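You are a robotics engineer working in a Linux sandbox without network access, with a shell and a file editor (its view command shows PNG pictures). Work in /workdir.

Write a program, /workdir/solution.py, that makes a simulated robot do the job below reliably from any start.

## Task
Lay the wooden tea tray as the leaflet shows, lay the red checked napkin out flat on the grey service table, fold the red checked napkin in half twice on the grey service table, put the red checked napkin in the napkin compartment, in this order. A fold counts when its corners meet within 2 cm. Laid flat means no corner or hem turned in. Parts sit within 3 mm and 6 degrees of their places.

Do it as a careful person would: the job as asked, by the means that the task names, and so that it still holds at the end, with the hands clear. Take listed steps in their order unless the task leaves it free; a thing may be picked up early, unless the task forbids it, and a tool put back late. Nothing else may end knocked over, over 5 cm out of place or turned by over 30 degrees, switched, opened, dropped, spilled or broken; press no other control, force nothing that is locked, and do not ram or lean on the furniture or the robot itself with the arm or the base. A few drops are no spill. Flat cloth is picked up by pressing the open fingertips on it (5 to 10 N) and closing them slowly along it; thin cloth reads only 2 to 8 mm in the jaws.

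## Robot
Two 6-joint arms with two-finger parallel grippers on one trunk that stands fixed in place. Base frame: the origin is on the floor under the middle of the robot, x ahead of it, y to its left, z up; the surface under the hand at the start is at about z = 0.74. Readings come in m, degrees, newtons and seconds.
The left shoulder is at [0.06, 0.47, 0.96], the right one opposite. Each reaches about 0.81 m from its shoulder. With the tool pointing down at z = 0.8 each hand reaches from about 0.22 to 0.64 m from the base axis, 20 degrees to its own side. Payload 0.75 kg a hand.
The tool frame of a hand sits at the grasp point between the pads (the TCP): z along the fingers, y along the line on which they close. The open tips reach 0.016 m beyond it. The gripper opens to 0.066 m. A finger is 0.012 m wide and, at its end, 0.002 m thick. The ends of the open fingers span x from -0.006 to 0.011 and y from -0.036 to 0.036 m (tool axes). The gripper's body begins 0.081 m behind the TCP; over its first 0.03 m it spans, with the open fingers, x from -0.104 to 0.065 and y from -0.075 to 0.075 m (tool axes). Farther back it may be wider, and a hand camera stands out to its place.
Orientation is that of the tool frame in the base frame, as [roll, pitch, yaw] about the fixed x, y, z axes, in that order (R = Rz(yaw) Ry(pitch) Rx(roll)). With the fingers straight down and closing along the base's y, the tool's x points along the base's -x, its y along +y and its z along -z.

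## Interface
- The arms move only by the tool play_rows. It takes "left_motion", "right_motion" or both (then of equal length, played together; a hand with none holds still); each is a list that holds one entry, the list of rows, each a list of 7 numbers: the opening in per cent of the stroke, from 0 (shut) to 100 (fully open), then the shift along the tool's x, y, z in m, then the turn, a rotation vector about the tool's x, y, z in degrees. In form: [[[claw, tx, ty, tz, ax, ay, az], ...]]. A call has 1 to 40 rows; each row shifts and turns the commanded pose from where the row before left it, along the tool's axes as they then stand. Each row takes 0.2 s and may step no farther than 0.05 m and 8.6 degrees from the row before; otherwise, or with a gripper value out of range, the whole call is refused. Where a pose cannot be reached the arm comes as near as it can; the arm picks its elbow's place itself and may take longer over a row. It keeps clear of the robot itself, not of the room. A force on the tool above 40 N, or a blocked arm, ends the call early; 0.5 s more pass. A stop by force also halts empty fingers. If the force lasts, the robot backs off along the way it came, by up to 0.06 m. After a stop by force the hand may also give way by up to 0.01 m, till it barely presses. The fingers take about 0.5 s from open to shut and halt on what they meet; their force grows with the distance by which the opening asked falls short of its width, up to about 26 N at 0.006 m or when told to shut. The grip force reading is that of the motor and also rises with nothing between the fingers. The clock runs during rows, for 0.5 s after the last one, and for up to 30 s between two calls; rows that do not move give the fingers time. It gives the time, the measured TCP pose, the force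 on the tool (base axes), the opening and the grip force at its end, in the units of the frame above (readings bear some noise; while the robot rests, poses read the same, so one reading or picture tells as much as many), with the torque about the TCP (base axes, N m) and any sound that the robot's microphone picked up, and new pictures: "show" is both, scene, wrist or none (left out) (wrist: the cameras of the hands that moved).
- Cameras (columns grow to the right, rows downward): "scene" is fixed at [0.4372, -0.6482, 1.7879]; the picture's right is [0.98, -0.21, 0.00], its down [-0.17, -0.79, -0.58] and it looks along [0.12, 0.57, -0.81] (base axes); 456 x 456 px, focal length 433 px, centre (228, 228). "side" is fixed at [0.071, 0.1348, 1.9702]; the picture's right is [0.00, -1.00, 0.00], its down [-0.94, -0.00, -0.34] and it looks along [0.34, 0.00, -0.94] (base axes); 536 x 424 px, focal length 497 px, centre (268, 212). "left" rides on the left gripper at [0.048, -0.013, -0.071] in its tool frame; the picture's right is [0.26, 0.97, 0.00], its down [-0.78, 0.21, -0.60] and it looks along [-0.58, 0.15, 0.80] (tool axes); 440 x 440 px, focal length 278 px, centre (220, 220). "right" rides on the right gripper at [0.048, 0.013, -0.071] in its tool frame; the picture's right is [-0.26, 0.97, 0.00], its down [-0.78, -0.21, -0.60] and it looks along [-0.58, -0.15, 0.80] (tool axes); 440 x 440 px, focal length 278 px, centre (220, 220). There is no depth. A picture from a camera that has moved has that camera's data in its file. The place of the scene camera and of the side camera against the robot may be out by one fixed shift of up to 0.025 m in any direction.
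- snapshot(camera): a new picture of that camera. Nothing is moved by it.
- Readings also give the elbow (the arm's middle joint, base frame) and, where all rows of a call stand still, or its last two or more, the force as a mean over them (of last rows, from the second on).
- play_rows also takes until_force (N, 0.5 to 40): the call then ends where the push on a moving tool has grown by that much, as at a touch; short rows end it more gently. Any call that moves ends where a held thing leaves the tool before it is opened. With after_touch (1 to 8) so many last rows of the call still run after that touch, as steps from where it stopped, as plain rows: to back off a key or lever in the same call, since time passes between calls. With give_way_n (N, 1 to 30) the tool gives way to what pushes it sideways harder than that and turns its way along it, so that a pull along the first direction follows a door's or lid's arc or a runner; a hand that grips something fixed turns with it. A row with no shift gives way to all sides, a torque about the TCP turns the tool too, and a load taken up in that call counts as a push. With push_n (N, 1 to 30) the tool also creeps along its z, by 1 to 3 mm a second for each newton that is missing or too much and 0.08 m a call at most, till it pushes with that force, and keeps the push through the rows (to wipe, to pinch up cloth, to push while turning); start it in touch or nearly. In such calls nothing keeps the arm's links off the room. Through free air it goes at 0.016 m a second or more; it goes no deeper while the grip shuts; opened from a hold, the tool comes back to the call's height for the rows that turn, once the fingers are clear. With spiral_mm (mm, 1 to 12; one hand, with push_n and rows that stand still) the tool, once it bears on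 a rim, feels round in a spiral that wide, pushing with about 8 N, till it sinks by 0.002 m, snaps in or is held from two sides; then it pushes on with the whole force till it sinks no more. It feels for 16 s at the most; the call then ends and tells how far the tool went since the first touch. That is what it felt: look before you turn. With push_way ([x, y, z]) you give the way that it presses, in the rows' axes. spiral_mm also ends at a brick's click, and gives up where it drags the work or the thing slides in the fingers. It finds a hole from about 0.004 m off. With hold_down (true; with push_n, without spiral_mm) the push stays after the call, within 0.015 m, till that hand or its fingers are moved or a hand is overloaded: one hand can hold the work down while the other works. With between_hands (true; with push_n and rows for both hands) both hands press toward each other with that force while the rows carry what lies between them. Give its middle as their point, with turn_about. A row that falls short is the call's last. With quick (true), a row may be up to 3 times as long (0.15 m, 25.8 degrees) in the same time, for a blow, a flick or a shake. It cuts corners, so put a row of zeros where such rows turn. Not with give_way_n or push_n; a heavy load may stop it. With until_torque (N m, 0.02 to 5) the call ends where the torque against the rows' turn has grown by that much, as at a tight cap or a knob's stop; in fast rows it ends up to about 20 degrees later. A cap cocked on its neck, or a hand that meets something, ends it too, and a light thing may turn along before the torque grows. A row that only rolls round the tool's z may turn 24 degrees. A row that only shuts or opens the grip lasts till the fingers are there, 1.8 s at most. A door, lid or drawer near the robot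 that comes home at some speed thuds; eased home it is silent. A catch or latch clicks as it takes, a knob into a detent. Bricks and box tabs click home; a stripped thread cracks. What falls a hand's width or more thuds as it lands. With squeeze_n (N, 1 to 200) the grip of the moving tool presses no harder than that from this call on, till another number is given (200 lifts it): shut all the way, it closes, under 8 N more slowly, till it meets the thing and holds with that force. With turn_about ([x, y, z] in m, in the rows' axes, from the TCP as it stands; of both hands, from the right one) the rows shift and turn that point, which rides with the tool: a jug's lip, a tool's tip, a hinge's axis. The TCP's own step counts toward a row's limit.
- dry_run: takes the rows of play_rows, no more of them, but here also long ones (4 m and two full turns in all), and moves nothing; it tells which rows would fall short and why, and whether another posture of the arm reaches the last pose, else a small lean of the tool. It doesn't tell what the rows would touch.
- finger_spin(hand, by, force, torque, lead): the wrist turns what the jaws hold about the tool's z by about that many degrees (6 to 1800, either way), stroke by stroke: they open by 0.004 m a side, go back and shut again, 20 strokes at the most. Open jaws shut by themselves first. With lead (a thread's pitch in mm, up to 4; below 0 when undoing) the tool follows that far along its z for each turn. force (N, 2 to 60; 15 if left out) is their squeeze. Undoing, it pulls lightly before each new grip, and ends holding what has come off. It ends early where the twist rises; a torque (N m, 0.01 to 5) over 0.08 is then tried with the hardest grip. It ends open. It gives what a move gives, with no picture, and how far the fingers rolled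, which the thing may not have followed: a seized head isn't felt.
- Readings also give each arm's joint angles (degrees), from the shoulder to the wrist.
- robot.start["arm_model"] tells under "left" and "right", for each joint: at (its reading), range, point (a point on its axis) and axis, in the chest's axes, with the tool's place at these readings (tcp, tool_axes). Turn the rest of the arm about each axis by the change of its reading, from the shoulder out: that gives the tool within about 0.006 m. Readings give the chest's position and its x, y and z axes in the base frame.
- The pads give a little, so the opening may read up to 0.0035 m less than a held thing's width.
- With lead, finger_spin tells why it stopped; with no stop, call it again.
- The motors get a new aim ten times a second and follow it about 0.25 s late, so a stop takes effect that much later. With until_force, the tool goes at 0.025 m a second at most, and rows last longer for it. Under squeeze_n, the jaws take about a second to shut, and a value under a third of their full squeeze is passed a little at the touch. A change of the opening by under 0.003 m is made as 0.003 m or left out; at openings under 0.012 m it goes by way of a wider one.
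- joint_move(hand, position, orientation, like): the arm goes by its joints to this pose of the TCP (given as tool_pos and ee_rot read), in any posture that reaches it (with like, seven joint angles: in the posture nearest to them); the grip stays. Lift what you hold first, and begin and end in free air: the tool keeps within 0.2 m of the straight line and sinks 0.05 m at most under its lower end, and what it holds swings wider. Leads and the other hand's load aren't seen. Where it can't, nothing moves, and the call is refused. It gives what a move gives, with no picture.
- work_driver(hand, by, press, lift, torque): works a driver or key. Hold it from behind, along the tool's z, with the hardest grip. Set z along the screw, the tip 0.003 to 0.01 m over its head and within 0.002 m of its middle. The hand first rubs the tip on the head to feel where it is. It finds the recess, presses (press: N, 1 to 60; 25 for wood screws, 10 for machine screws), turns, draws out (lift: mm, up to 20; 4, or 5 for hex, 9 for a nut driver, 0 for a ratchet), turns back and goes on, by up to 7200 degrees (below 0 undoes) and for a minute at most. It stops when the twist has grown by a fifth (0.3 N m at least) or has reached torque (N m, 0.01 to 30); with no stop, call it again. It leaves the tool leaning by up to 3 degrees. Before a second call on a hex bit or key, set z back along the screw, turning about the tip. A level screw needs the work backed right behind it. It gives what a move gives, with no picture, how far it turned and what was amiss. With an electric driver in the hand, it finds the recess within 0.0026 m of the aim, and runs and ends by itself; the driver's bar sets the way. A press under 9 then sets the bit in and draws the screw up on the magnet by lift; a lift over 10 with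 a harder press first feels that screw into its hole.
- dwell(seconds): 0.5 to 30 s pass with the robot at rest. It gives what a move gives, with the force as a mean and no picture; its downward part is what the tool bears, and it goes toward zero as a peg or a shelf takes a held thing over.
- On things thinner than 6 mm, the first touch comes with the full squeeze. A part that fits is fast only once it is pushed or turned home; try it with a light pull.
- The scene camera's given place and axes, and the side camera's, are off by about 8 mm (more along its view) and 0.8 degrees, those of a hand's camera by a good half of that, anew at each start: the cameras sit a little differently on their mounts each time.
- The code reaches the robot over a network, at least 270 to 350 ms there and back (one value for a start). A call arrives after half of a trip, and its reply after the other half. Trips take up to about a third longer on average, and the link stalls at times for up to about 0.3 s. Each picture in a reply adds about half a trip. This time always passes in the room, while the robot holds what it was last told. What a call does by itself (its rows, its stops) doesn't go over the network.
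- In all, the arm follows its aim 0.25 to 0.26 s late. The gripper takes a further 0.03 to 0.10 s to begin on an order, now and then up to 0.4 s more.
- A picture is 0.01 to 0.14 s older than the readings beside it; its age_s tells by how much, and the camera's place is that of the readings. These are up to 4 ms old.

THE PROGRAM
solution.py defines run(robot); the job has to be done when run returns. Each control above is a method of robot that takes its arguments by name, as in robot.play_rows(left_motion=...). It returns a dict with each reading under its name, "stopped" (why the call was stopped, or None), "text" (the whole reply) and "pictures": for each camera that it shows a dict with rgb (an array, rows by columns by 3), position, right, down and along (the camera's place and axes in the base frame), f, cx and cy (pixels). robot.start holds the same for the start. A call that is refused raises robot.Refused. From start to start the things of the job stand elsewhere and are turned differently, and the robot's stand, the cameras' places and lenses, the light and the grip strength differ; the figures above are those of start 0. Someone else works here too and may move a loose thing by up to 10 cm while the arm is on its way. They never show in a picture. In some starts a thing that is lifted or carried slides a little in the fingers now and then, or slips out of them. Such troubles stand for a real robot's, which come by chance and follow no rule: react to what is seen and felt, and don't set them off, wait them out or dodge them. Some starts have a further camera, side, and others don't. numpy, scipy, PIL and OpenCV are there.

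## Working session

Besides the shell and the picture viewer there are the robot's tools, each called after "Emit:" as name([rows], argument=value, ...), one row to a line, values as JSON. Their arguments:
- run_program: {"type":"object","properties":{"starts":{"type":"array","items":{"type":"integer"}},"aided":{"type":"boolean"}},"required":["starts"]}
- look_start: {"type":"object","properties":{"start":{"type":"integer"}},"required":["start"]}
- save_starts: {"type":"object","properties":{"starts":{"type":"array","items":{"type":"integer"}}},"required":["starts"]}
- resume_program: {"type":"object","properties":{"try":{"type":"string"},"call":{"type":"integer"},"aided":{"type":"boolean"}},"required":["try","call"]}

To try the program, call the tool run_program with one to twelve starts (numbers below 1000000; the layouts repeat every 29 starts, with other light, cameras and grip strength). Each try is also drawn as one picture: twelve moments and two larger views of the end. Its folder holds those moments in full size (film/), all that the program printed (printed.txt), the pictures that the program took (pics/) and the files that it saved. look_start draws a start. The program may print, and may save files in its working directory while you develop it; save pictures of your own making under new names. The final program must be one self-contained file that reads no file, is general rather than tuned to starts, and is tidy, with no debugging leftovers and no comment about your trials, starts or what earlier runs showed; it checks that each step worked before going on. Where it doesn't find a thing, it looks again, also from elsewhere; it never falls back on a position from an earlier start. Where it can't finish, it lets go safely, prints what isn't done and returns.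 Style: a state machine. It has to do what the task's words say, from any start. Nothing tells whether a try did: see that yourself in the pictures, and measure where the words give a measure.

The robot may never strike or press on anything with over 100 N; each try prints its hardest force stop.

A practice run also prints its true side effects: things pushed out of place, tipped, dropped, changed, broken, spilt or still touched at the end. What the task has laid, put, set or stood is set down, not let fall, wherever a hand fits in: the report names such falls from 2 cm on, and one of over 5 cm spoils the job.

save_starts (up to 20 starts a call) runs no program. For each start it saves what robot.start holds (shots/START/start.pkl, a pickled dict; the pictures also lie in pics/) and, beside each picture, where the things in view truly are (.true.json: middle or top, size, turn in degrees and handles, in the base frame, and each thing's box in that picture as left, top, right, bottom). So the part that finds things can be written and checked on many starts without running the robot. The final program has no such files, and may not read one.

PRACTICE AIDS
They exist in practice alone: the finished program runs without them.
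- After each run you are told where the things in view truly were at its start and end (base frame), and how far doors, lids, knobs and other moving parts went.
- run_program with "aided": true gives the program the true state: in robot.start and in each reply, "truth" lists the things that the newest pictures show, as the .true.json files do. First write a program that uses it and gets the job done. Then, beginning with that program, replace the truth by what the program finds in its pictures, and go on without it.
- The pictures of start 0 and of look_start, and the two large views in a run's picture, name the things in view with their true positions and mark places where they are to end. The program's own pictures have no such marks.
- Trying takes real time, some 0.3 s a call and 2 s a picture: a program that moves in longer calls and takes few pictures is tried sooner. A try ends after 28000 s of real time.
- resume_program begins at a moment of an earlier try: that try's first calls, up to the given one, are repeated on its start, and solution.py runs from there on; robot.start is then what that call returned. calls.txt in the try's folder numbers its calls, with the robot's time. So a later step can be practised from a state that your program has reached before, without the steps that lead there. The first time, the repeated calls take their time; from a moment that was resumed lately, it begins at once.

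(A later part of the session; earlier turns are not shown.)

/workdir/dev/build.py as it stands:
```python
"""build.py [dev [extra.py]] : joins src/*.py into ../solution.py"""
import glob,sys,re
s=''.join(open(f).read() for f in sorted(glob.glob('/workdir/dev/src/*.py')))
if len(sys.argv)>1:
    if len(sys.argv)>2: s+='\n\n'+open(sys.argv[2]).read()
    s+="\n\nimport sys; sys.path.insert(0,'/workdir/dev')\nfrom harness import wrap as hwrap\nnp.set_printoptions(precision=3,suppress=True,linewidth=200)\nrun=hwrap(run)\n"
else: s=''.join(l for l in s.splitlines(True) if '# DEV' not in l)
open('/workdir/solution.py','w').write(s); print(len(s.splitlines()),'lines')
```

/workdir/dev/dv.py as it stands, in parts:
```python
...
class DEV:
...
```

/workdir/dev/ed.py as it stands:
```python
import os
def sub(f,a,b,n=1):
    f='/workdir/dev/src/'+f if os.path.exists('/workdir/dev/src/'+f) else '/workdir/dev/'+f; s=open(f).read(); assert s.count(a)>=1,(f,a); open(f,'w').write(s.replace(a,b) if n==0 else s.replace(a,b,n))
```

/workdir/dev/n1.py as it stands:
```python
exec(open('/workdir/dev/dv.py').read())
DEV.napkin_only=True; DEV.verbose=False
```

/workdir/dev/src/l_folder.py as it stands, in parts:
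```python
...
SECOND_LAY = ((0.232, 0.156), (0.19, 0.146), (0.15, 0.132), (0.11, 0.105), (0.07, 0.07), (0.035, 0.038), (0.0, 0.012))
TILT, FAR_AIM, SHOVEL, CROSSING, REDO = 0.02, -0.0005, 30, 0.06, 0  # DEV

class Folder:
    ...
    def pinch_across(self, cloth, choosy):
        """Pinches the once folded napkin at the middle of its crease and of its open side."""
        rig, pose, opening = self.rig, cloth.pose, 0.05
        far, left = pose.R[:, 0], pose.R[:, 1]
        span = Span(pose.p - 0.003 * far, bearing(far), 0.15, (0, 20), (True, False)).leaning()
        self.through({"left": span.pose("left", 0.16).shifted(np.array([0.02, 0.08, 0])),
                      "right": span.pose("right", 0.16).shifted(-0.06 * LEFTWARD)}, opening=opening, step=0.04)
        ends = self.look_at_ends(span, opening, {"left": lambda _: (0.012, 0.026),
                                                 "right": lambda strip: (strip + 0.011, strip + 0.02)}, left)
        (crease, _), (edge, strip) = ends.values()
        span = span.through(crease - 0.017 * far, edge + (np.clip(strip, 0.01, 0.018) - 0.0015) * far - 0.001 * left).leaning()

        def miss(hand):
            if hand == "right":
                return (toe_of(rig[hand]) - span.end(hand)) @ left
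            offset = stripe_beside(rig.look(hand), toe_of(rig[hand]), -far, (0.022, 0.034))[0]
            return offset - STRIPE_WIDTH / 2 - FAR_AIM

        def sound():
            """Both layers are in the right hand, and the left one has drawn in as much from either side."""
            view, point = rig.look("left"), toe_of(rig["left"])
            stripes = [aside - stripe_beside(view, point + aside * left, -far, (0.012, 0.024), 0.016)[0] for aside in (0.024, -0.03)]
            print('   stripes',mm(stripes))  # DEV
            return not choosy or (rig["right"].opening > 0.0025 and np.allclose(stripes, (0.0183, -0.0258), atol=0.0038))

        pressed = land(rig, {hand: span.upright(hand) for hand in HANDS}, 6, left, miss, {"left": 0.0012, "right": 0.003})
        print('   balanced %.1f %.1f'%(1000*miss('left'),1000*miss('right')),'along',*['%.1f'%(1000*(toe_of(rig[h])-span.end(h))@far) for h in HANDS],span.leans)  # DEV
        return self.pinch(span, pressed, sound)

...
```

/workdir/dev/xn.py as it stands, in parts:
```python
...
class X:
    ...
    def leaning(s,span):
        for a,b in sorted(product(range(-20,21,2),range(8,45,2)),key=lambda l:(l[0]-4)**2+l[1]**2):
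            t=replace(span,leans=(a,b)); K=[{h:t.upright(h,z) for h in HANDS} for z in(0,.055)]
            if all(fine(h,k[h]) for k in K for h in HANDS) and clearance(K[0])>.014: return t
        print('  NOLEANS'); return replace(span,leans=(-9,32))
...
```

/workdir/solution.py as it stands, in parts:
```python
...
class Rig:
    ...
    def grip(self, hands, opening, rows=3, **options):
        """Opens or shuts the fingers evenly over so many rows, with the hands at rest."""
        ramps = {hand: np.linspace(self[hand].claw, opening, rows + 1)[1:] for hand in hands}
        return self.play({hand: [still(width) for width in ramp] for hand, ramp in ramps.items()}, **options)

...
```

```bash
cd /workdir/dev; cat src/y_job.py; cat src/k_cloth.py
```

```text
# ---------------------------------------------------------------- the job as a state machine

HOME = {"left": Pose(np.array([0.33, 0.40, 1.08]), turn([0, 15, 0]) @ DOWN),
        "right": Pose(np.array([0.30, -0.33, 1.05]), turn([0, 12, 0]) @ DOWN)}
TRAY_VIEWS = {"right": [(0.28, 0, 60), (0.22, 20, 20), (0.22, 0, -25), (0.28, 0, -70)],
              "left": [(0.36, 35, -60), (0.42, 20, 0), (0.34, 35, 60), (0.30, 40, 125)]}
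TRAY_SEARCH = ((0.45, -0.25), (0.45, -0.45), (0.45, -0.05))


def survey_tray(rig):
    """Finds the tray, and with it the true places of the hand cameras and the arms' joint offsets."""
    survey, mounts = Survey(rig), {hand: [] for hand in HANDS}

    def sight(hand, near, span):
        arm = rig[hand]
        mounts[hand].append(locate_camera(rig.views[hand].picture, arm.given_mount, FULL_OPENING))
        arm.mount = max(mounts[hand], key=lambda found: found[1])[0]
        view = arm.view(rig.views[hand].picture)
        fit = fit_tray(view, spot_tray(view, near, span))
        if fit.support > 0.8 and fit.seen > 0.3:
            survey.note(hand, view, fit, 0 if survey.marks else survey.new_mark(fit.pose))
            survey.calibrate()

    rig.follow({hand: [HOME[hand]] for hand in HANDS}, opening=FULL_OPENING, step=0.04, rest=1, show=True)
    sight("right", at_height(TRAY_SEARCH[0], TABLE_Z), 0.25)
    for spot in TRAY_SEARCH:
        if not survey.marks:
            rig.travel("right", viewpoint(rig["right"], at_height(spot, TABLE_Z), 0.34), rest=1, show=True)
            sight("right", at_height(spot, TABLE_Z), 0.25)
    if not survey.marks:
        raise Trouble("the tray is not in sight")
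    for hand, views in TRAY_VIEWS.items():
        for distance, lean, roll in views:
            pose = viewpoint(rig[hand], survey.marks[0]([0.05, 0, 0.01]), distance, lean, roll)
            if pose:
                rig.travel(hand, pose, rest=1, show=True)
                sight(hand, survey.marks[0].p, 0.08)
        rig.go(hand, rig[hand].pose.raised(0.04), PARKED[hand], step=0.04)
    if min(sum(seen[0] == hand for seen in survey.sightings) for hand in HANDS) < 2:
        raise Trouble("too few clear pictures of the tray")
    return survey


class Job:
    """Each state is a method that does one step, checks it, and names the state that follows."""

    def __init__(self, robot):
        self.rig = Rig(robot)
        self.waiter = self.folder = self.cloth = None
        self.corrections = Counter()

    @property
    def part(self):
        return next((part for part in (POT, INFUSER, FILLED_POT, LID, CUP) if part not in self.waiter.laid), None)

    def find_tray(self):
        self.waiter = Waiter(survey_tray(self.rig))
        self.folder = Folder(self.rig, self.waiter.room)
        self.rig.robot.note(cal={h:(self.rig[h].offsets,self.rig[h].shift,self.rig[h].mount.p,self.rig[h].mount.R) for h in HANDS},tray=(self.waiter.room.tray.p,self.waiter.room.tray.R))  # DEV
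        return "find_parts"

    def find_parts(self):
        self.rig.robot.tag='survey parts'  # DEV
        missing = self.waiter.search(part for part in PARTS if part not in self.waiter.laid)
        if self.part in missing:
            raise Trouble(f"the {self.part.name} is not in sight")
        return "next_part" if self.cloth else "free_parts"

    def free_parts(self):
        """A napkin that lies against or over one of the tea things is drawn off it first."""
        self.cloth = self.folder.survey()
        print('  gaps',*['%.0f'%(1000*self.cloth.gap_to(pose.p)) for pose in self.waiter.room.parts.values()])  # DEV
        return "lay_flat" if any(self.cloth.gap_to(pose.p) < 0.024 for pose in self.waiter.room.parts.values()) else "next_part"

    def next_part(self):
        if self.part is None:
            return "recalibrate"
        if self.part is FILLED_POT:
            parts = self.waiter.room.parts
            parts[FILLED_POT] = parts.pop(POT, None) or parts[FILLED_POT]
            parts.pop(INFUSER, None)
            return "check_part"
        if self.part not in self.waiter.room.parts:
            return "find_parts"
        near_right = norm(level(self.waiter.room.parts[self.part].p - SHOULDERS["right"])) < 0.64
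        return "place_part" if near_right else "hand_over"

    def hand_over(self):
        self.rig.park("right")
        self.waiter.hand_over(self.part)
        return "place_part"

    def place_part(self):
        self.rig.park("left")
        self.waiter.move("right", self.part, self.waiter.place_of(self.part), precise=True)
        return "check_part"

    def check_part(self):
        part = self.part
        miss = self.waiter.miss_of(part)
        if miss > (1.0 if part in (INFUSER, LID) else 0.5 + 0.04 * self.corrections[part]):
            self.corrections[part] += 1
            if self.corrections[part] <= 8:
                return "nudge_pot" if part is FILLED_POT or (part is POT and miss < 3.5) else "place_part"
            print(f"The {part.name} is not quite in its place.")
        self.waiter.laid.append(part)
        return "next_part"

    def nudge_pot(self):
        self.waiter.nudge_pot(self.part)
        return "check_part"

    def recalibrate(self):
        """Both cameras have now seen the same things in the middle of the table, which ties the arms together."""
        survey, room = self.waiter.survey, self.waiter.room
        since = survey.marks[0].inverse() @ room.tray
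        room.tray = survey.calibrate() @ since
        self.rig.robot.note(cal2={h:(self.rig[h].offsets,self.rig[h].shift,self.rig[h].mount.p,self.rig[h].mount.R) for h in HANDS},tray2=(room.tray.p,room.tray.R))  # DEV
        return "check_flat"

    def check_flat(self):
        self.cloth = self.folder.survey()
        if not self.folder.lies_flat(self.cloth) and self.corrections["flat"] < 4:
            self.corrections["flat"] += 1
            return "lay_flat"
        del self.corrections["flat"]
        return "find_parts" if self.part else "fold_once"

    def lay_flat(self):
        self.folder.square_up(self.cloth)
        return "check_flat"

    def fold_once(self):
        self.folder.fold_once(self.cloth)
        return "check_first_fold"

    def check_first_fold(self):
        self.cloth = self.folder.survey()
        return "fold_again"

    def fold_again(self):
        self.corrections["second fold"] += 1
        self.folder.fold_again(self.cloth, choosy=self.corrections["second fold"] <= 3)
        return "check_second_fold"

    def check_second_fold(self):
        self.cloth = self.folder.inspect("left", self.folder.near)
        return "turn_napkin"

    def turn_napkin(self):
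        self.rig.park("left")
        self.waiter.follow_tray(self.waiter.look_at("right", self.waiter.room.tray([0.03, 0, 0.01]), 0.28))
        self.folder.wheel(self.cloth, 90 - self.cloth.yaw)
        return "take_napkin"

    def take_napkin(self):
        self.folder.take_spine(self.folder.inspect("right", self.folder.near))
        return "stow_napkin"

    def stow_napkin(self):
        self.folder.draw_in()
        return "check_napkin"

    def check_napkin(self):
        self.cloth = self.folder.inspect("right", self.folder.near, TABLE_Z + TRAY_FLOOR)
        print('  in box',mm((self.cloth.centre-self.waiter.room.tray(COMPARTMENT))[:2]),'tray',mm((self.rig.robot.truth['wooden tea tray']['centre']-self.waiter.room.tray.p)[:2]) if 'wooden tea tray' in self.rig.robot.truth else '')  # DEV
        return "finish"

    def finish(self):
        for hand in HANDS:
            self.rig.park(hand)
        return "done"

    def let_go(self):
        """Opens both hands where they are and lifts them clear."""
        for hand in HANDS:
            arm = self.rig[hand]
            if arm.pose.p[2] < TRAVEL_HEIGHT:
                self.rig.grip([hand], min(max(arm.claw, arm.opening + 0.016), FULL_OPENING), 2)
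                self.rig.go(hand, Pose(at_height(arm.pose.p, TRAVEL_HEIGHT), arm.pose.R), step=0.015)


AFTER_TROUBLE = {"hand_over": "find_parts", "place_part": "find_parts", "nudge_pot": "check_part",
                 "lay_flat": "check_flat", "fold_once": "check_flat", "fold_again": "check_first_fold"}


def run(robot):
    job, state, troubles = Job(robot), "find_tray", Counter()
    state=DEV.begin(job)  # DEV
    while state != "done":
        state=DEV.enter(job,state)  # DEV
        try:
            state = getattr(job, state)()
        except (Trouble, robot.Refused) as trouble:
            print(f"{state}: {trouble}")
            job.let_go()
            troubles[state] += 1
            if troubles[state] > 5:
                print(f"Not done: the job stops at the step {state}.")
                state = "done" if state == "finish" else "finish"
            else:
                state = AFTER_TROUBLE.get(state, state)


# ---------------------------------------------------------------- pressing and pinching cloth

THINNEST_HOLD = 0.0007


def platform_gap(pose):
    centres, radii = hand_balls(pose, 0.0)
    beyond = np.maximum(centres[:, [0, 2]] - [PLATFORM_FRONT, PLATFORM_TOP], 0)
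    return np.min(np.linalg.norm(beyond, axis=1) - radii)


def at_ease(hand, *poses):
    """Whether the arm takes these poses well inside its reach, and clear of the robot's platform."""
    return all(within_reach(hand, pose) and np.all(joints_of(hand, pose)[[2, 4]] > (33, 22))
               and platform_gap(pose) > 0.01 for pose in poses)


def gap_between(poses):
    """How near the two hands and forearms come to each other."""
    balls = []
    for hand in HANDS:
        waist, elevation = joints_of(hand, poses[hand])[:2]
        elbow = SHOULDERS[hand] + UPPER_ARM * (spin(waist) @ turn([0, -elevation, 0]))[:, 0]
        centres, radii = hand_balls(poses[hand], 0.024)
        balls.append((np.r_[centres, np.linspace(centres[len(HAND_BALLS) - 1], elbow, 8)], np.r_[radii, 8 * [0.035]]))
    (left, left_radii), (right, right_radii) = balls
    return np.min(np.linalg.norm(left[:, None] - right, axis=2) - left_radii[:, None] - right_radii)


def reaching(hand, point, axes):
    """The finger ends at a point, with the hand tipped from these axes no more than the arm's reach demands."""
    hinge = np.cross(unit(level(point - SHOULDERS[hand])), UP)
    poses = [Pose(point - tipped @ TIP, tipped)
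             for tipped in (turn(hinge * angle) @ axes for angle in sorted(range(-60, 61, 2), key=abs))]
    return next((pose for pose in poses if within_reach(hand, pose)), poses[0])


@dataclass
class Span:
    """Both hands on one line over the table, the left one ahead along its bearing, the jaws closing across it."""
    centre: np.ndarray
    bearing: float
    length: float
    leans: tuple
    cameras_inward: tuple = (False, False)

    def outward(self, hand):
        return heading(self.bearing) * (1 if hand == "left" else -1)

    def end(self, hand, height=0.0):
        return at_height(self.centre + self.length / 2 * self.outward(hand), TABLE_Z + height)

    def through(self, left, right):
        return replace(self, centre=(left + right) / 2, bearing=bearing(left - right), length=norm(level(left - right)))

    def upright(self, hand, height=0.0):
        """A hand's pose at its end of the line, with both fingertips equally high."""
        index, outward = HANDS.index(hand), self.outward(hand)
        lean = self.leans[index]
        return standing_on(self.end(hand, height), facing(bearing(outward), -lean) if self.cameras_inward[index]
                           else facing(bearing(-outward), lean))

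    def pose(self, hand, height, roll=0.0):
        """The same, rolled about the line as nearly by the given angle as the arm allows."""
        def allowed(pose):
            joints = joints_of(hand, pose)
            return within_reach(hand, pose) and platform_gap(pose) > 0.014 and joints[4] > 24 and abs(joints[5]) < 150

        upright = self.upright(hand, height)
        rolled = [upright.turned(turn(angle * heading(self.bearing)), self.end(hand, height))
                  for angle in sorted(range(-60, 61), key=lambda angle: abs(angle - roll))]
        return next(chain(filter(allowed, rolled), (pose for pose in rolled if within_reach(hand, pose))), upright)

    def poses(self, height):
        return {hand: self.pose(hand, height) for hand in HANDS}

    def leaning(self):
        """The same span with the least leans that keep the hands in reach and apart."""
        for leans in sorted(product(range(-20, 21, 2), range(8, 45, 2)), key=lambda pair: np.hypot(pair[0] - 4, pair[1])):
            tried = replace(self, leans=leans)
            poses = {hand: tried.upright(hand) for hand in HANDS}
            if all(at_ease(hand, pose, pose.raised(0.055)) for hand, pose in poses.items()) and gap_between(poses) > 0.014:
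                return tried
        raise Trouble("the hands can't both get at the napkin")


def toe_of(arm):
    return arm.pose(toe(arm.pose.R))


def fingertip_heights(arm):
    return toe_of(arm)[2] + arm.pose.R[2, 1] * arm.opening * np.array([-0.5, 0.5])


def finger_slope(arm):
    return np.degrees(arm.pose.R[2, 1])


def press_down(rig, goals, push):
    """Sets the fingertips on the cloth; gives the options that keep them pressed on it."""
    rig.settle({hand: goal.raised(0.014) for hand, goal in goals.items()}, within=0.0015, tries=2)
    paths = {}
    for hand, goal in goals.items():
        outward = unit(level(goal.p - SHOULDERS[hand]))
        braced = goal.turned(turn(0.8 * np.cross(UP, outward)), goal(TIP))
        paths[hand] = [goal.raised(0.006), braced.shifted(-0.003 * outward - 0.004 * UP)]
    rig.follow(paths, step=0.005, rest=1)
    pressed = {"push_n": push, "push_way": unit(sum(-goal.R[2] for goal in goals.values())).tolist()}
    rig.play({hand: 3 * [still(rig[hand].claw)] for hand in goals}, **pressed)
    return pressed


def land(rig, goals, push, across, miss, allowed):
    """Presses the hands down, and again a little aside, till each misses its line by no more than is allowed."""
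    aims = dict(goals)
    for tries_left in (3, 2, 1, 0):
        pressed = press_down(rig, aims, push)
        misses = {hand: miss(hand) for hand in goals}
        print('   land',*['%.1f'%(1000*m) for m in misses.values()])  # DEV
        if not tries_left or all(abs(misses[hand]) < allowed[hand] for hand in goals):
            break
        aims = {hand: aims[hand].shifted(-0.7 * np.clip(misses[hand], -0.005, 0.005) * across) for hand in goals}
        rig.follow({hand: [rig[hand].pose.raised(0.014)] for hand in goals}, step=0.01)
    balance(rig, goals, pressed)
    return pressed


def rock(rig, angles, pressed):
    rows = {}
    for hand, angle in angles.items():
        axes, rest = rig[hand].pose.R, still(rig[hand].claw)
        roll = axes.T @ unit(np.cross(axes[:, 1], UP)) * angle
        rows[hand] = [[rest[0], *(toe(axes) - turn(roll) @ toe(axes)), *roll], rest, rest]
    rig.play(rows, **pressed)


def balance(rig, hands, pressed):
    """Rocks the pressed hands onto one fingertip and then the other, and levels them so that both bear."""
    heights = {hand: [] for hand in hands}
    for finger, slope in enumerate((1.8, -1.8)):
        rock(rig, {hand: slope - finger_slope(rig[hand]) for hand in hands}, pressed)
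        for hand in hands:
            heights[hand].append(fingertip_heights(rig[hand])[finger])
    level_at = {hand: np.clip(np.degrees(np.diff(heights[hand])[0] / rig[hand].opening), -1.3, 1.3) for hand in hands}
    for attempt in range(3):
        errors = {hand: level_at[hand] - finger_slope(rig[hand]) for hand in hands}
        if max(map(abs, errors.values())) < 0.15:
            break
        rock(rig, {hand: (error + 0.15 * np.sign(error) * (attempt == 0 or error < 0)) * (abs(error) >= 0.15)
                   for hand, error in errors.items()}, pressed)


def gather(rig, hands, pressed, pinned=np.zeros(3)):
    """Shuts the pressed fingers slowly; the finger on the `pinned` side, if one is given, stays where it is."""
    rows = {}
    for hand in hands:
        widths, toward = np.r_[np.linspace(rig[hand].claw, 0.0125, 8), 0.004, 0.004], rig[hand].pose.R.T @ pinned
        rows[hand] = [[100 * after / FULL_OPENING * (after > 0.01), *toward * (before - after) / 2, 0, 0, 0]
                      for before, after in zip(widths, widths[1:])]
        rig[hand].direction[1] = -1
    rig.play(rows, **pressed)


def spread(rig, hands, pressed):
    """Undoes a pinch: the fingers open on the cloth, drawing it flat again, and are lifted off."""
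    rig.grip(hands, 0.014, 1, **pressed)
    rig.grip(hands, 0.06, 7, **pressed)
    rig.follow({hand: [rig[hand].pose.raised(height) for height in (0.02, 0.12)] for hand in hands}, step=0.015)
```

```bash
cd /workdir/dev; cat src/a_base.py src/d_arms.py
```

```text
"""Lays the tea tray, folds the napkin twice and puts it in its compartment.

Lengths are in metres and angles in degrees, in the robot's base frame unless said otherwise.
"""
from collections import Counter
from contextlib import suppress
from dataclasses import dataclass, field, replace
from itertools import chain, product

import cv2
import numpy as np
from scipy import ndimage
from scipy.optimize import least_squares
from scipy.spatial.transform import Rotation

HANDS = ("left", "right")
OTHER = dict(zip(HANDS, reversed(HANDS)))
UP = np.array([0.0, 0.0, 1.0])
TABLE_Z = 0.74


class Trouble(Exception):
    """A step did not work out; the state machine decides what follows."""


# ---------------------------------------------------------------- geometry

def turn(vector):
    return Rotation.from_rotvec(vector, degrees=True).as_matrix()


def turn_vector(matrix):
    return Rotation.from_matrix(matrix).as_rotvec(degrees=True)


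def spin(angle):
    return turn(angle * UP)


def norm(vector):
    return float(np.linalg.norm(vector))


def unit(vector):
    return vector / np.maximum(np.linalg.norm(vector, axis=-1, keepdims=True), 1e-12)


def wrap(angle, period=360.0):
    return (angle + period / 2) % period - period / 2


def bearing(vector):
    return float(np.degrees(np.arctan2(vector[1], vector[0])))


def heading(angle):
    a = np.radians(angle)
    return np.stack([np.cos(a), np.sin(a), 0 * a], -1)


def at_height(point, z):
    return np.array([point[0], point[1], z])


def level(vector):
    return at_height(vector, 0.0)


def tilt_between(a, b):
    """The shortest turn that takes direction a to direction b, as a rotation vector."""
    axis = np.cross(a, b)
    return unit(axis) * np.degrees(np.arctan2(norm(axis), a @ b))


@dataclass
class Pose:
    p: np.ndarray
    R: np.ndarray = field(default_factory=lambda: np.eye(3))

    def __matmul__(self, other):
        return Pose(self.p + self.R @ other.p, self.R @ other.R)

    def __call__(self, points):
        return self.p + np.asarray(points) @ self.R.T

    def inverse(self):
        return Pose(-self.R.T @ self.p, self.R.T)

    def shifted(self, by):
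        return Pose(self.p + by, self.R)

    def raised(self, by):
        return self.shifted(by * UP)

    def turned(self, R, about):
        return Pose(about + R @ (self.p - about), R @ self.R)


def upright(pose):
    return Pose(pose.p, spin(bearing(pose.R[:, 0])))


# ---------------------------------------------------------------- the arms

UPPER_ARM, FOREARM, HAND_LENGTH = 0.3059, 0.3, 0.2
SHOULDERS = {"left": np.array([0.06, 0.47, 0.96]), "right": np.array([0.06, -0.47, 0.96])}
DOWN = np.diag([-1.0, 1.0, -1.0])
TRAVEL_HEIGHT = TABLE_Z + 0.135
PARKED = {"left": Pose(np.array([0.32, 0.42, 0.96]), DOWN), "right": Pose(np.array([0.30, -0.40, 0.96]), DOWN)}
ROW_LIMITS = (0.0495, 8.5)
TOOL_IN_WRIST = np.array([[0.0, 0.0, 1.0], [0.0, 1.0, 0.0], [-1.0, 0.0, 0.0]])


def joints_of(hand, pose):
    """Waist, upper arm elevation, elbow bend, forearm roll, wrist pitch and wrist roll for a tool pose."""
    wrist = pose.p - HAND_LENGTH * pose.R[:, 2] - SHOULDERS[hand]
    span = min(norm(wrist), UPPER_ARM + FOREARM - 1e-4)
    elevation = np.degrees(np.arcsin(unit(wrist)[2])
                           + np.arccos((UPPER_ARM ** 2 + span ** 2 - FOREARM ** 2) / (2 * UPPER_ARM * span)))
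    bend = np.degrees(np.arccos((span ** 2 - UPPER_ARM ** 2 - FOREARM ** 2) / (2 * UPPER_ARM * FOREARM)))
    forearm = spin(bearing(wrist)) @ turn([0, bend - elevation, 0])
    wrist_angles = Rotation.from_matrix(forearm.T @ pose.R @ TOOL_IN_WRIST.T).as_euler("XYX", degrees=True)
    return np.r_[bearing(wrist), elevation, bend, wrist_angles]


def pose_of(hand, joints):
    waist, elevation, bend = joints[:3]
    upper = spin(waist) @ turn([0, -elevation, 0])
    forearm = upper @ turn([0, bend, 0])
    R = forearm @ Rotation.from_euler("XYX", joints[3:], degrees=True).as_matrix() @ TOOL_IN_WRIST
    return Pose(SHOULDERS[hand] + UPPER_ARM * upper[:, 0] + FOREARM * forearm[:, 0] + HAND_LENGTH * R[:, 2], R)


def within_reach(hand, pose):
    """Whether the arm takes this pose with some room left in every joint."""
    waist, elevation, bend, roll, pitch, wrist_roll = joints_of(hand, pose)
    return (abs(waist) < 110 and 12 < elevation < 125 and 27 < bend < 150
            and abs(roll) < 100 and 18 < pitch < 119 and abs(wrist_roll) < 165)


def joint_lag(joints, direction):
    """How far the command has to lead the joints against sag and friction, by the way each last moved."""
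    lever = np.cos(np.radians(joints[1]))
    friction = np.array([0.1, 0.39 + 0.55 * lever, 0.34, 0.15, 0.17, 0.1])
    return np.array([0, lever, 0, 0, 0, 0]) + friction * direction


def hand_axes(hand, point, lean=0.0, roll=0.0):
    """Fingers down, leaning away from the shoulder towards a point, rolled about their own axis."""
    return spin(bearing(point - SHOULDERS[hand])) @ turn([0, -lean, 0]) @ spin(roll) @ DOWN


def between(hand, start, end, share):
    """A pose on the straight way between two; wide turns go the way round that the wrist allows."""
    point, change = start.p + share * (end.p - start.p), turn_vector(end.R @ start.R.T)
    first, last = joints_of(hand, start), joints_of(hand, end)
    if norm(change) > 60 or abs(last[5] - first[5]) > 120:
        return Pose(point, pose_of(hand, first + share * (last - first)).R)
    return Pose(point, turn(share * change) @ start.R)


def fine_enough(poses, step, angle):
    return all(norm(b.p - a.p) <= step and norm(turn_vector(b.R @ a.R.T)) <= angle for a, b in zip(poses, poses[1:]))


def still(opening):
    """A row that only sets the jaws."""
    return [100 * opening / FULL_OPENING] + 6 * [0]


class Arm:
    """One arm: its latest readings, its calibration and the state of its joints' friction."""

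    def __init__(self, hand, start):
        self.hand = hand
        self.offsets, self.shift = np.zeros(6), np.zeros(3)
        self.direction = np.zeros(6)
        self.claw = FULL_OPENING
        self.read(start)
        given = self.reading.inverse() @ View(start["pictures"][hand]).camera
        self.given_mount = self.mount = Pose(given.p, turn(turn_vector(given.R)))

    def read(self, reply):
        angles = Rotation.from_euler("xyz", reply[self.hand + "_ee_rot"], degrees=True)
        self.reading = Pose(np.array(reply[self.hand + "_tool_pos"], float), angles.as_matrix())
        self.opening = reply[self.hand + "_grip_width"]
        self.squeeze = reply[self.hand + "_finger_force"]
        self.force = np.array(reply[self.hand + "_wrist_force"], float)

    def pose_at(self, joints):
        return pose_of(self.hand, joints + self.offsets).shifted(self.shift)

    @property
    def pose(self):
        return self.pose_at(joints_of(self.hand, self.reading))

    def view(self, picture):
        view = View(picture, self.pose @ self.mount)
        hide_fingers(view, self.pose, self.opening)
        return view

    def rows(self, poses, opening):
        """The rows that take the tool through these true poses, and the joints' direction after each."""
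        joints, direction = joints_of(self.hand, self.reading), self.direction
        command = pose_of(self.hand, joints + joint_lag(joints, direction))
        rows, directions = [], []
        for pose in poses:
            wanted = joints_of(self.hand, pose.shifted(-self.shift)) - self.offsets
            direction, joints = np.clip(direction + (wanted - joints) / 0.06, -1, 1), wanted
            following = pose_of(self.hand, joints + joint_lag(joints, direction))
            step, command = command.inverse() @ following, following
            rows.append([100 * opening / FULL_OPENING, *step.p, *turn_vector(step.R)])
            directions.append(direction)
        return np.round(rows, 6), directions


class Rig:
    """The two arms and the calls that move them. Poses are true poses of the tool, by hand."""

    def __init__(self, robot):
        self.robot = robot
        self.arms = {hand: Arm(hand, robot.start) for hand in HANDS}
        self.views = {}

    def __getitem__(self, hand):
        return self.arms[hand]

    def play(self, rows, show=False, **options):
        """Plays rows by hand; gives the reason if the call was stopped."""
        motions = {hand + "_motion": [np.asarray(rows[hand], float).tolist()] for hand in rows}
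        reply = self.robot.play_rows(**motions, show="wrist" if show else "none", **options)
        for arm in self.arms.values():
            arm.read(reply)
        for hand in rows:
            self[hand].claw = rows[hand][-1][0] / 100 * FULL_OPENING
        self.views = {hand: self[hand].view(picture) for hand, picture in reply["pictures"].items()}
        return reply["stopped"]

    def plan_rows(self, paths, opening, step, rest, pace):
        poses = {hand: [self[hand].pose] for hand in paths}
        for leg in zip(*paths.values()):
            count = 1
            while True:
                legs = {hand: [between(hand, poses[hand][-1], end, share) for share in np.linspace(0, 1, count + 1)]
                        for hand, end in zip(paths, leg)}
                if count > 120 or all(fine_enough(part, pace * step, pace * 7) for part in legs.values()):
                    break
                count += 1 + count // 4
            for hand in paths:
                poses[hand] += legs[hand][1:]
        return {hand: self[hand].rows(route[1:] + rest * route[-1:], self[hand].claw if opening is None else opening)
                for hand, route in poses.items()}

    def follow(self, paths, opening=None, step=0.03, rest=0, show=False, **options):
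        """Takes the hands through their lists of poses in step with each other."""
        for pace in (1.0, 0.75, 0.5):
            plans = self.plan_rows(paths, opening, step, rest, pace)
            steps = np.concatenate([rows for rows, _ in plans.values()])[:, 1:].reshape(-1, 2, 3)
            if np.all(np.linalg.norm(steps, axis=2) < ROW_LIMITS):
                break
        total = len(steps) // len(paths)
        for part in np.array_split(np.arange(total), -(-total // 40)):
            stopped = self.play({hand: plans[hand][0][part] for hand in paths}, show and part[-1] == total - 1, **options)
            for hand in paths:
                self[hand].direction = plans[hand][1][part[-1]]
            if stopped:
                return stopped
        return None

    def go(self, hand, *poses, **options):
        return self.follow({hand: poses}, **options)

    def travel(self, hand, pose, **options):
        """Goes to a pose by a way that is high enough to pass over all that stands on the table."""
        ends = (self[hand].pose, pose)
        if norm(level(pose.p - ends[0].p)) > 0.02 or norm(turn_vector(pose.R @ ends[0].R.T)) > 10:
            ends = [end.raised(max(TRAVEL_HEIGHT - end.p[2], 0.0)) for end in ends]
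        stops = [stop for stop, same in zip(ends, (self[hand].pose, pose)) if stop.p[2] > same.p[2] + 0.002]
        stopped = self.go(hand, *stops, pose, step=0.04, **options)
        if stopped:
            raise Trouble(f"the {hand} hand was stopped on its way: {stopped}")

    def park(self, hand):
        if norm(self[hand].pose.p - PARKED[hand].p) > 0.03:
            self.travel(hand, PARKED[hand], opening=FULL_OPENING)

    def settle(self, goals, within=0.001, tries=5, **options):
        """Repeats a move until the readings agree with the goals."""
        for _ in range(tries):
            away = {hand: [goal] for hand, goal in goals.items() if norm(self[hand].pose.p - goal.p) > within
                    or norm(turn_vector(self[hand].pose.R @ goal.R.T)) > 500 * within}
            if not away or self.follow(away, rest=1, **options):
                return

    def grip(self, hands, opening, rows=3, **options):
        """Opens or shuts the fingers evenly over so many rows, with the hands at rest."""
        ramps = {hand: np.linspace(self[hand].claw, opening, rows + 1)[1:] for hand in hands}
        return self.play({hand: [still(width) for width in ramp] for hand, ramp in ramps.items()}, **options)

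    def look(self, hand):
        return self[hand].view(self.robot.snapshot(camera=hand)["pictures"][hand])
```

```bash
cd /workdir/dev; cat src/f_napkin.py src/g_folding.py; cat r.sh; cat q.sh; cat harness.py
```

```text
# ---------------------------------------------------------------- seeing the napkin

NAPKIN_SIDE, STRIPE_WIDTH = 0.322, 0.008


def disc(radius):
    size = 2 * int(round(radius)) + 1
    return cv2.getStructuringElement(cv2.MORPH_ELLIPSE, (size, size))


def largest_patch(mask):
    labels, count = ndimage.label(mask)
    if count == 0:
        return mask.astype(bool)
    return labels == 1 + np.argmax(np.bincount(labels.ravel())[1:])


def red_and_pale(view, plan, clear):
    """Two maps over a plan, each 1 at its threshold: the napkin's red checks, and its pale stripes and hem."""
    smooth = np.log(cv2.GaussianBlur(view.rgb.astype(np.float32), (0, 0), 0.8) + 4)
    pixels = view.project(plan.points)
    colour = np.dstack([sample(smooth[..., k], pixels) for k in range(3)])
    r, g, b = np.moveaxis(colour, 2, 0)
    rough = ((r - g) - 1.5 * np.maximum(g - b, 0) > 0.3) & clear
    gap = plan.cell * ndimage.distance_transform_edt(~(rough | ((r - b > 0.35) & clear)))
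    around = (gap > 0.015) & (gap < 0.05) & clear
    table = np.median(colour[around], 0) if around.any() else np.full(3, np.median(g))
    r, g, b = np.moveaxis(colour - table, 2, 0)
    return ((r - g) - 2 * np.maximum(g - b, 0)) / 0.35, (r + (r - g) - 2 * np.maximum(g - b - 0.1, 0)) / 0.35


class Cloth:
    """The napkin's footprint on a level plane round a point, put together from one or more pictures."""

    def __init__(self, views, near, span=0.36, z=TABLE_Z + 0.001):
        self.plan = plan = Plan(near[:2] - span, near[:2] + span, 0.0015, z)
        weight, red, pale = 1e-6, 0.0, 0.0
        for view in views:
            sight, clear = plan.points - view.camera.p, plan.laid(view, view.clear) > 0.99
            share = clear * (-sight[..., 2] / np.sum(sight ** 2, -1) ** 1.5) ** 2
            maps = np.clip(red_and_pale(view, plan, clear), -1, 2)
            weight, red, pale = weight + share, red + share * maps[0], pale + share * maps[1]
        self.seen, self.red, self.pale = weight > 1e-3, red / weight, pale / weight
        checks = cv2.morphologyEx((self.red > 1).astype(np.uint8), cv2.MORPH_OPEN, disc(1))
        core = largest_patch(cv2.morphologyEx(checks, cv2.MORPH_CLOSE, disc(7)))
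        border = (ndimage.distance_transform_edt(~core) < 0.02 / plan.cell) & (self.pale > 1)
        whole = cv2.morphologyEx((core | border).astype(np.uint8), cv2.MORPH_CLOSE, disc(2))
        self.mask = ndimage.binary_fill_holes(largest_patch(cv2.morphologyEx(whole, cv2.MORPH_OPEN, disc(2))))
        self.area = self.mask.sum() * plan.cell ** 2
        if self.area < 0.001:
            raise Trouble("the napkin is not in sight")
        contour = max(cv2.findContours(self.mask.astype(np.uint8), cv2.RETR_EXTERNAL, cv2.CHAIN_APPROX_NONE)[0], key=len)
        self.rim = plan.at(contour[:, 0, ::-1])
        middle, _, angle = cv2.minAreaRect(self.rim[:, :2].astype(np.float32))
        self.centre, self.yaw = at_height(middle, TABLE_Z), wrap(angle, 90)
        self.size = np.ptp(self.rim @ spin(self.yaw), axis=0)[:2]
        self.corners = np.array([self.corner(self.yaw + diagonal) for diagonal in (45, 135, 225, 315)])
        self.hidden = ndimage.binary_dilation(~self.seen, iterations=3)[tuple(contour[:, 0, ::-1].T)]

    @property
    def pose(self):
        """The middle of its corners, and the turn of its sides."""
        sides = np.roll(self.corners, -1, 0) - self.corners
        askew = [wrap(bearing(side) - self.yaw, 90) for side in sides]
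        return Pose(at_height(self.corners.mean(0), TABLE_Z), spin(self.yaw + np.median(askew)))

    @property
    def sides(self):
        """The lengths of its left, near, right and far sides."""
        return np.linalg.norm(np.roll(self.corners, -1, 0) - self.corners, axis=1)

    def gap_to(self, point):
        return -cv2.pointPolygonTest(self.rim[:, :2].astype(np.float32), tuple(map(float, point[:2])), True)

    def corner(self, diagonal):
        """Where the two stretches of the rim meet that run up to its farthest point along a bearing."""
        tip = self.rim[np.argmax(self.rim @ heading(diagonal))]
        away = self.rim - tip
        distance, side = np.linalg.norm(away, axis=1), away @ heading(diagonal + 90)
        normals, offsets = [], []
        for sign in (1, -1):
            points = self.rim[(distance > 0.008) & (distance < 0.05) & (sign * side > 0), :2]
            if len(points) < 5:
                return tip
            normal = np.linalg.svd(points - points.mean(0), full_matrices=False)[2][1]
            normals.append(normal)
            offsets.append(normal @ points.mean(0))
        crossing = at_height(np.linalg.lstsq(np.array(normals), np.array(offsets), rcond=None)[0], tip[2])
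        return crossing if norm(crossing - tip) < 0.01 else tip

    def edge(self, start, way, breadth=0.025):
        """How far the cloth reaches from a point along a direction, and how wide a red strip runs along it there.

        The strip is the lower of two layers, showing beyond the pale hem of the upper one.
        """
        steps = np.arange(-0.08, 0.4, 0.0005)
        across = np.linspace(-breadth, breadth, 21)[:, None, None] * np.cross(UP, way)
        cells = self.plan.cells(start + steps[:, None] * way + across)[..., ::-1]
        inside = sample(self.mask.astype(np.float32), cells) > 0.5
        lines, last = np.arange(len(cells)), np.max(np.arange(len(steps)) * inside, 1)
        beyond = cells[lines, np.minimum(last + 10, len(steps) - 1)]
        lines = lines[(last > 50) & (sample(self.seen.astype(np.float32), beyond) > 0.99)]
        if len(lines) < 4:
            raise Trouble("an edge of the napkin is hidden")
        inward = np.median(sample(self.red, cells[lines[:, None], last[lines, None] - np.arange(6, 50)]), 0)
        hem = inward < 0.6 * np.maximum.accumulate(np.maximum(inward, 1.5))
        return float(np.median(steps[last[lines]])), 0.0005 * (6 + np.argmax(np.r_[hem, True]))


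def stripe_beside(view, point, way, band, window=0.019):
    """How far left of a line the nearest pale stripe runs, over a stretch of that line, and how plain it is."""
    step, half = 0.00025, 16
    offsets = np.arange(-window - 2 * half * step, window + (2 * half + 0.5) * step, step)
    pixels = view.project(at_height(point, TABLE_Z + 0.002) + offsets[:, None] * np.cross(UP, way)
                          + np.linspace(*band, 9)[:, None, None] * way)
    colour = np.log(view.rgb.astype(np.float32) + 4)
    pale, clear = sample(colour[..., 1] - colour[..., 0], pixels), sample(view.clear, pixels) > 0.99
    profile = np.where(clear.any(0), (pale * clear).sum(0) / np.maximum(clear.sum(0), 1), np.median(pale))
    score = np.convolve(profile, np.repeat([-1, 1, 1, -1], half) / (2 * half), "valid")
    return offsets[2 * half + np.argmax(score[:-1])], score.max()


# ---------------------------------------------------------------- hands on the table

def facing(forward, lean):
    """Tool axes with the camera behind, the fingers leaning forward, and the jaws closing across that."""
    return spin(forward) @ turn([0, -lean, 0]) @ DOWN


def toe(axes):
    """The point between the finger ends that meets the table first, in the tool frame."""
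    return TIP - [0.005 * np.clip(axes[2, 0] / 0.1, -1, 1), 0, 0]


def standing_on(point, axes):
    return Pose(point - axes @ toe(axes), axes)
# compact napkin log
sh /workdir/dev/q.sh "$@" -e ' end ' -e ' shovel' -e ' in \[' -e 'in box' -e 'held w' -e ' land ' -e 'spine w' | sed 's/ T c [-0-9,]*//; s/ size [0-9,]* sides [0-9,]* area 0\.[0-8][0-9]*//; s/ c [-0-9,]* yaw [-0-9]* |/ |/; s/ size [0-9,]*//; s/fold_[a-z]*: a pinch.*/REDO/; s/ open [0-9.]*//; s/ along.*//; s/ drift.*//' | awk '/^==/||/saw/{printf "\n%s",$0;next}{printf "%s;",$0}'; echo
r=$1; shift; for d in $(ls -d /workdir/runs/${r}_start* | sort -t t -k3 -n); do echo "== ${d##*start}"; grep -v -e '^STATE' "$@" $d/out.txt | sed 's/  */ /g; s/ hid 0.00//' | cut -c1-170; done
"""Development only: records every reply of the robot."""
import pickle, time, sys, traceback, numpy as np, cv2
class Rec:
    def __init__(s,robot):
        s._r=robot; s.truth={}; s.fresh={}; s.start=robot.start; s.Refused=robot.Refused; s.log=[]; s.tag='start'; s.n=0; s.last=robot.start
        s._add('start',{},robot.start,0)
    def _add(s,name,kw,r,dt):
        e={k:v for k,v in r.items() if k!='pictures'}
        e['pictures']={c:dict({k:v for k,v in p.items() if k!='rgb'},png=cv2.imencode('.png',p['rgb'],[cv2.IMWRITE_PNG_COMPRESSION,1])[1]) for c,p in r.get('pictures',{}).items()}
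        e.update(call=name,kw=kw,tag=s.tag,real=dt,n=s.n)
        if name=='snapshot':
            for k,v in s.last.items():
                if k not in e: e[k]=v
        else: s.last={k:v for k,v in r.items() if k not in('pictures','truth')}
        if 'truth' in r: s.truth={**s.truth,**{t['name']:t for t in r['truth']}}; s.fresh={t['name']:t for t in r['truth']}
        s.log.append(e)
    def note(s,**kw): s.log[-1].setdefault('notes',{}).update(kw)
    def __getattr__(s,name):
        f=getattr(s._r,name)
        def g(**kw):
            t=time.time(); r=f(**kw); s.n+=1; s._add(name,kw,r,time.time()-t); return r
        return g
    def save(s): pickle.dump(s.log,open('log.pkl','wb'))
def wrap(fn):
    def run(robot):
        r=Rec(robot); out=sys.stdout; f=open('out.txt','w'); sys.stdout=f; t=time.time()
        try: fn(r)
        except Exception: traceback.print_exc(file=f); traceback.print_exc(file=out)
        finally:
            sys.stdout=out; f.close(); r.save()
            L=open('out.txt').read().strip().split('\n'); print(L[-1][:200],'| real %.0f'%(time.time()-t))
    return run
```

```bash
cd /workdir/dev; python3 - <<'E'
from ed import sub
sub('l_folder.py','TILT, FAR_AIM, SHOVEL, CROSSING, REDO = 0.02, -0.0005, 30, 0.06, 0  # DEV','TILT, FAR_AIM, SHOVEL, CROSSING = 0.02, -0.0015, 30, 0.06')
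sub('l_folder.py','''(np.clip(strip, 0.01, 0.018) - 0.0015) * far - 0.001 * left).leaning()
''','''(np.clip(strip, 0.01, 0.018) - 0.0025) * far - 0.001 * left).leaning()
        rig.grip(["left"], 0.044, 1)
''')
sub('y_job.py','self.corrections["second fold"] <= 3','self.corrections["second fold"] <= 1')
E
python3 build.py dev n1.py; python3 mock3.py 8 2>&1 | tail -3; sh r.sh 035 | head -60
```

```text
1944 lines
  in box 0,0 tray 0,0 | real 2
start 8 calls 107 time 219.39999999999998 cpu 2

== 25
 saw6 c 465,84 yaw -12 sides 323,323,326,321 area 0.989 | top 2 sides 323,324,323,323 drag left -131,135 0 by -72,-59; drag right -131,-135 0 by -24,-65;
 saw6 c 420,42 yaw -3 sides 319,323,324,321 area 0.980 | top 1 sides 317,321,322,324 shut w 27 42;
 saw2 | top 15 -6,6 | -2,9 balanced -0.2 4.0; shut w 36 27; stripes 18,-25;
 saw2 | top 31 0,4 | 6,4 | -4,-3 MAX 8 tray 1.00 [[-0.2, -0.5, 0.6], [0.0, -0.5, -0.4]];
 saw2 | top 30 1,3 | 6,4 | -4,-3 MAX 8
 saw2 | top 41 -3,-1 | 4,1 | 1,3 MAX 10
== 37
 saw4 c 430,80 yaw 2 sides 323,326,325,322 area 0.988 | top 5 sides 323,323,323,323 drag left -131,135 -20 by -50,-29; drag right -111,-135 0 by -72,-29;
 saw10 c 371,36 yaw -3 sides 319,322,325,326 area 0.991 hid 0.03 | top 1 sides 320,322,322,324 shut w 19 19;
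 saw2 | top 15 -10,5 | -1,7 balanced -0.7 2.3; shut w 45 38; stripes 20,-26;
 saw2 | top 29 -8,4 | 4,4 | -7,-4 MAX 9 tray 1.00 [[0.5, -0.4, 0.0], [0.3, -0.4, 0.0]];
 saw2 | top 29 -8,4 | 4,4 | -7,-4 MAX 9
 saw2 | top 39 -7,2 | 4,-1 | -4,2 MAX 7
== 38
 saw6 c 441,67 yaw 14 sides 322,323,325,325 area 0.994 | top 2 sides 323,322,323,323 drag left -131,135 0 by 15,23; drag right -131,-135 -10 by -55,13;
 saw8 c 417,50 yaw 1 sides 322,316,322,326 area 0.984 | top 7 sides 322,316,318,324 shut w 24 25;
 saw2 | top 16 -8,1 | 4,5 balanced 1.0 2.9; shut w 29 50; stripes 8,-25;REDO;
 saw2 | top 15 -4,3 | 7,1 balanced -2.5 1.3; shut w 17 20; stripes 16,-24;REDO;
 saw2 | top 16 -6,4 | 1,10 balanced 0.8 2.7; shut w 40 46; stripes 20,-24; ! gap 10;
 saw2 c 431,105 yaw -1 hid 0.01 | top 39 -162,-43 | -187,71 | 31,-111 MAX 205 tray 1.00 [[0.6, -0.2, -0.5], [0.6, -0.2, -0.0]];
 saw3 c 367,83 yaw -1 hid 0.02 | top 30 -166,-39 | -179,75 | 22,-113 MAX 202
 saw2 | top 44 -183,61 | -152,91 | -28,-29 MAX 194
== 44
 saw6 c 467,68 yaw 12 sides 326,322,319,324 area 0.997 | top 6 sides 323,323,323,323 drag left -131,135 0 by -16,16; drag right -131,-135 0 by -76,8;
 saw6 c 424,45 yaw 0 sides 325,321,320,325 area 0.985 | top 8 sides 323,320,318,323 shut w 22 22;
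 saw2 | top 15 -7,1 | 0,7 balanced -1.7 1.4; shut w 21 45; stripes 8,-25;REDO;
 saw2 | top 19 -1,5 | 3,6 balanced -3.5 1.9; shut w 34 22; stripes 11,-27;REDO;
 saw2 | top 18 -14,-3 | -3,16 balanced -1.2 1.5; shut w 34 40; stripes 9,-27;REDO;
 saw2 | top 20 -18,-6 | -2,13 balanced 0.0 -1.6; shut w 34 36; stripes 9,-23; ! gap 11;
 saw2 | top 21 -6,-7 | -3,18 | -18,-13 MAX 22 tray 1.00 [[-0.0, 0.0, -0.0], [0.0, 0.0, 0.1]];
 saw2 | top 21 -7,-6 | 2,17 | -18,-12 MAX 22
 saw2 | top 33 -9,-8 | 7,21 | -18,-14 MAX 23
== 46
 saw6 c 414,104 yaw 13 sides 323,322,325,325 area 0.991 | top 2 sides 323,323,324,323 drag left -131,135 -10 by 40,-12; drag right -131,-135 0 by -25,-22;
 saw6 c 411,75 yaw 6 sides 309,315,325,325 area 0.964 | top 13 sides 308,315,322,324 drag left 131,135 0 by 42,-31; drag right 131,-111 30 by 0,-34;
 saw6 c 429,55 yaw -2 sides 321,316,321,323 area 0.977 | top 4 sides 318,315,319,323 shut w 22 33;
 saw2 | top 15 -7,0 | -1,4 balanced 0.0 0.2; shut w 17 16; stripes 18,-27;REDO;
 saw2 | top 15 0,4 | 3,-3 balanced -0.7 0.0; shut w 17 43; stripes 18,-25;
 saw2 | top 26 4,2 | -3,1 | 4,-2 MAX 5 tray 1.00 [[0.3, 0.1, 0.2], [0.5, 0.1, -0.5]];
 saw2 | top 20 3,2 | -3,1 | 4,-4 MAX 6
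 saw2 | top 22 -1,-2 | -4,1 | 11,1 MAX 13
== 169
 saw6 c 426,55 yaw -19 sides 329,326,324,324 area 0.989 | top 15 sides 320,320,323,323 drag left -91,135 -10 by -101,-55; drag right -111,-135 0 by -28,-69;
 saw8 c 372,15 yaw -2 sides 311,319,322,326 area 0.977 | top 8 sides 313,318,321,324 drag left 131,135 0 by 2,9; drag right 131,-135 0 by 4,12;
 saw8 c 376,19 yaw 0 sides 314,321,321,325 area 0.979 | top 7 sides 315,319,319,322 shut w 28 25;
 saw2 | top 15 -1,3 | 1,7 balanced -0.5 -0.4; shut w 42 49; stripes 8,-28;REDO;
 saw2 | top 14 3,7 | 7,3 balanced 0.0 2.2; shut w 17 34; stripes 37,-27;REDO;
 saw2 | top 18 -2,2 | 8,4 balanced -1.2 1.6; shut w 26 32; stripes 16,-24; ! gap 10;
 saw2 | top 28 -3,17 | 1,12 | -7,-5 MAX 22 tray 1.00 [[0.4, -0.2, 0.1], [0.5, -0.2, -0.2]];
 saw2 | top 30 0,16 | 4,9 | -9,-2 MAX 20
 saw2 | top 39 -15,12 | 3,8 | -6,1 MAX 19
== 171
 saw10 c 464,55 yaw -25 sides 320,297,324,326 area 0.979 hid 0.04 | top 38 sides 316,313,321,324 drag left 131,135 30 by -38,21; drag right 111,-135 20 by 70,-9;
 saw10 c 487,33 yaw -9 sides 285,325,326,319 area 0.920 hid 0.01 | top 17 sides 282,322,321,316 drag left 131,135 20 by 2,-4; drag right -131,-135 0 by -1,-43;
 saw8 c 470,15 yaw 0 sides 326,323,324,320 area 0.989 | top 9 sides 322,320,321,319 shut w 25 28;
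 saw6 | top 15 -7,9 | -3,8 balanced -2.0 1.8; shut w 25 31; stripes 25,-24;REDO;
 saw6 | top 14 -5,9 | 0,3 balanced -0.5 0.6; shut w 25 37; stripes 17,-25;
 saw2 | top 32 -8,4 | -2,18 | -5,-7 MAX 18 tray 1.00 [[-0.2, 0.2, 0.2], [-0.5, 0.2, 0.7]];
```

```bash
cd /workdir/runs; ls -d 035* 034* | tr '\n' ' '; cd /workdir/dev; python3 - <<'E'
from ed import sub
sub('l_folder.py','return not choosy or (rig["right"].opening > 0.0025 and np.allclose(stripes, (0.0183, -0.0258), atol=0.0038))','return not choosy or np.allclose(stripes, (0.0183, -0.0258), atol=0.005)')
E
python3 build.py dev n1.py
```

```text
034_start130 034_start134 034_start140 034_start142 034_start144 034_start15 034_start150 034_start17 034_start180 034_start21 034_start8 034_start9 035_start169 035_start171 035_start179 035_start180 035_start188 035_start192 035_start202 035_start25 035_start37 035_start38 035_start44 035_start46 1944 lines
```

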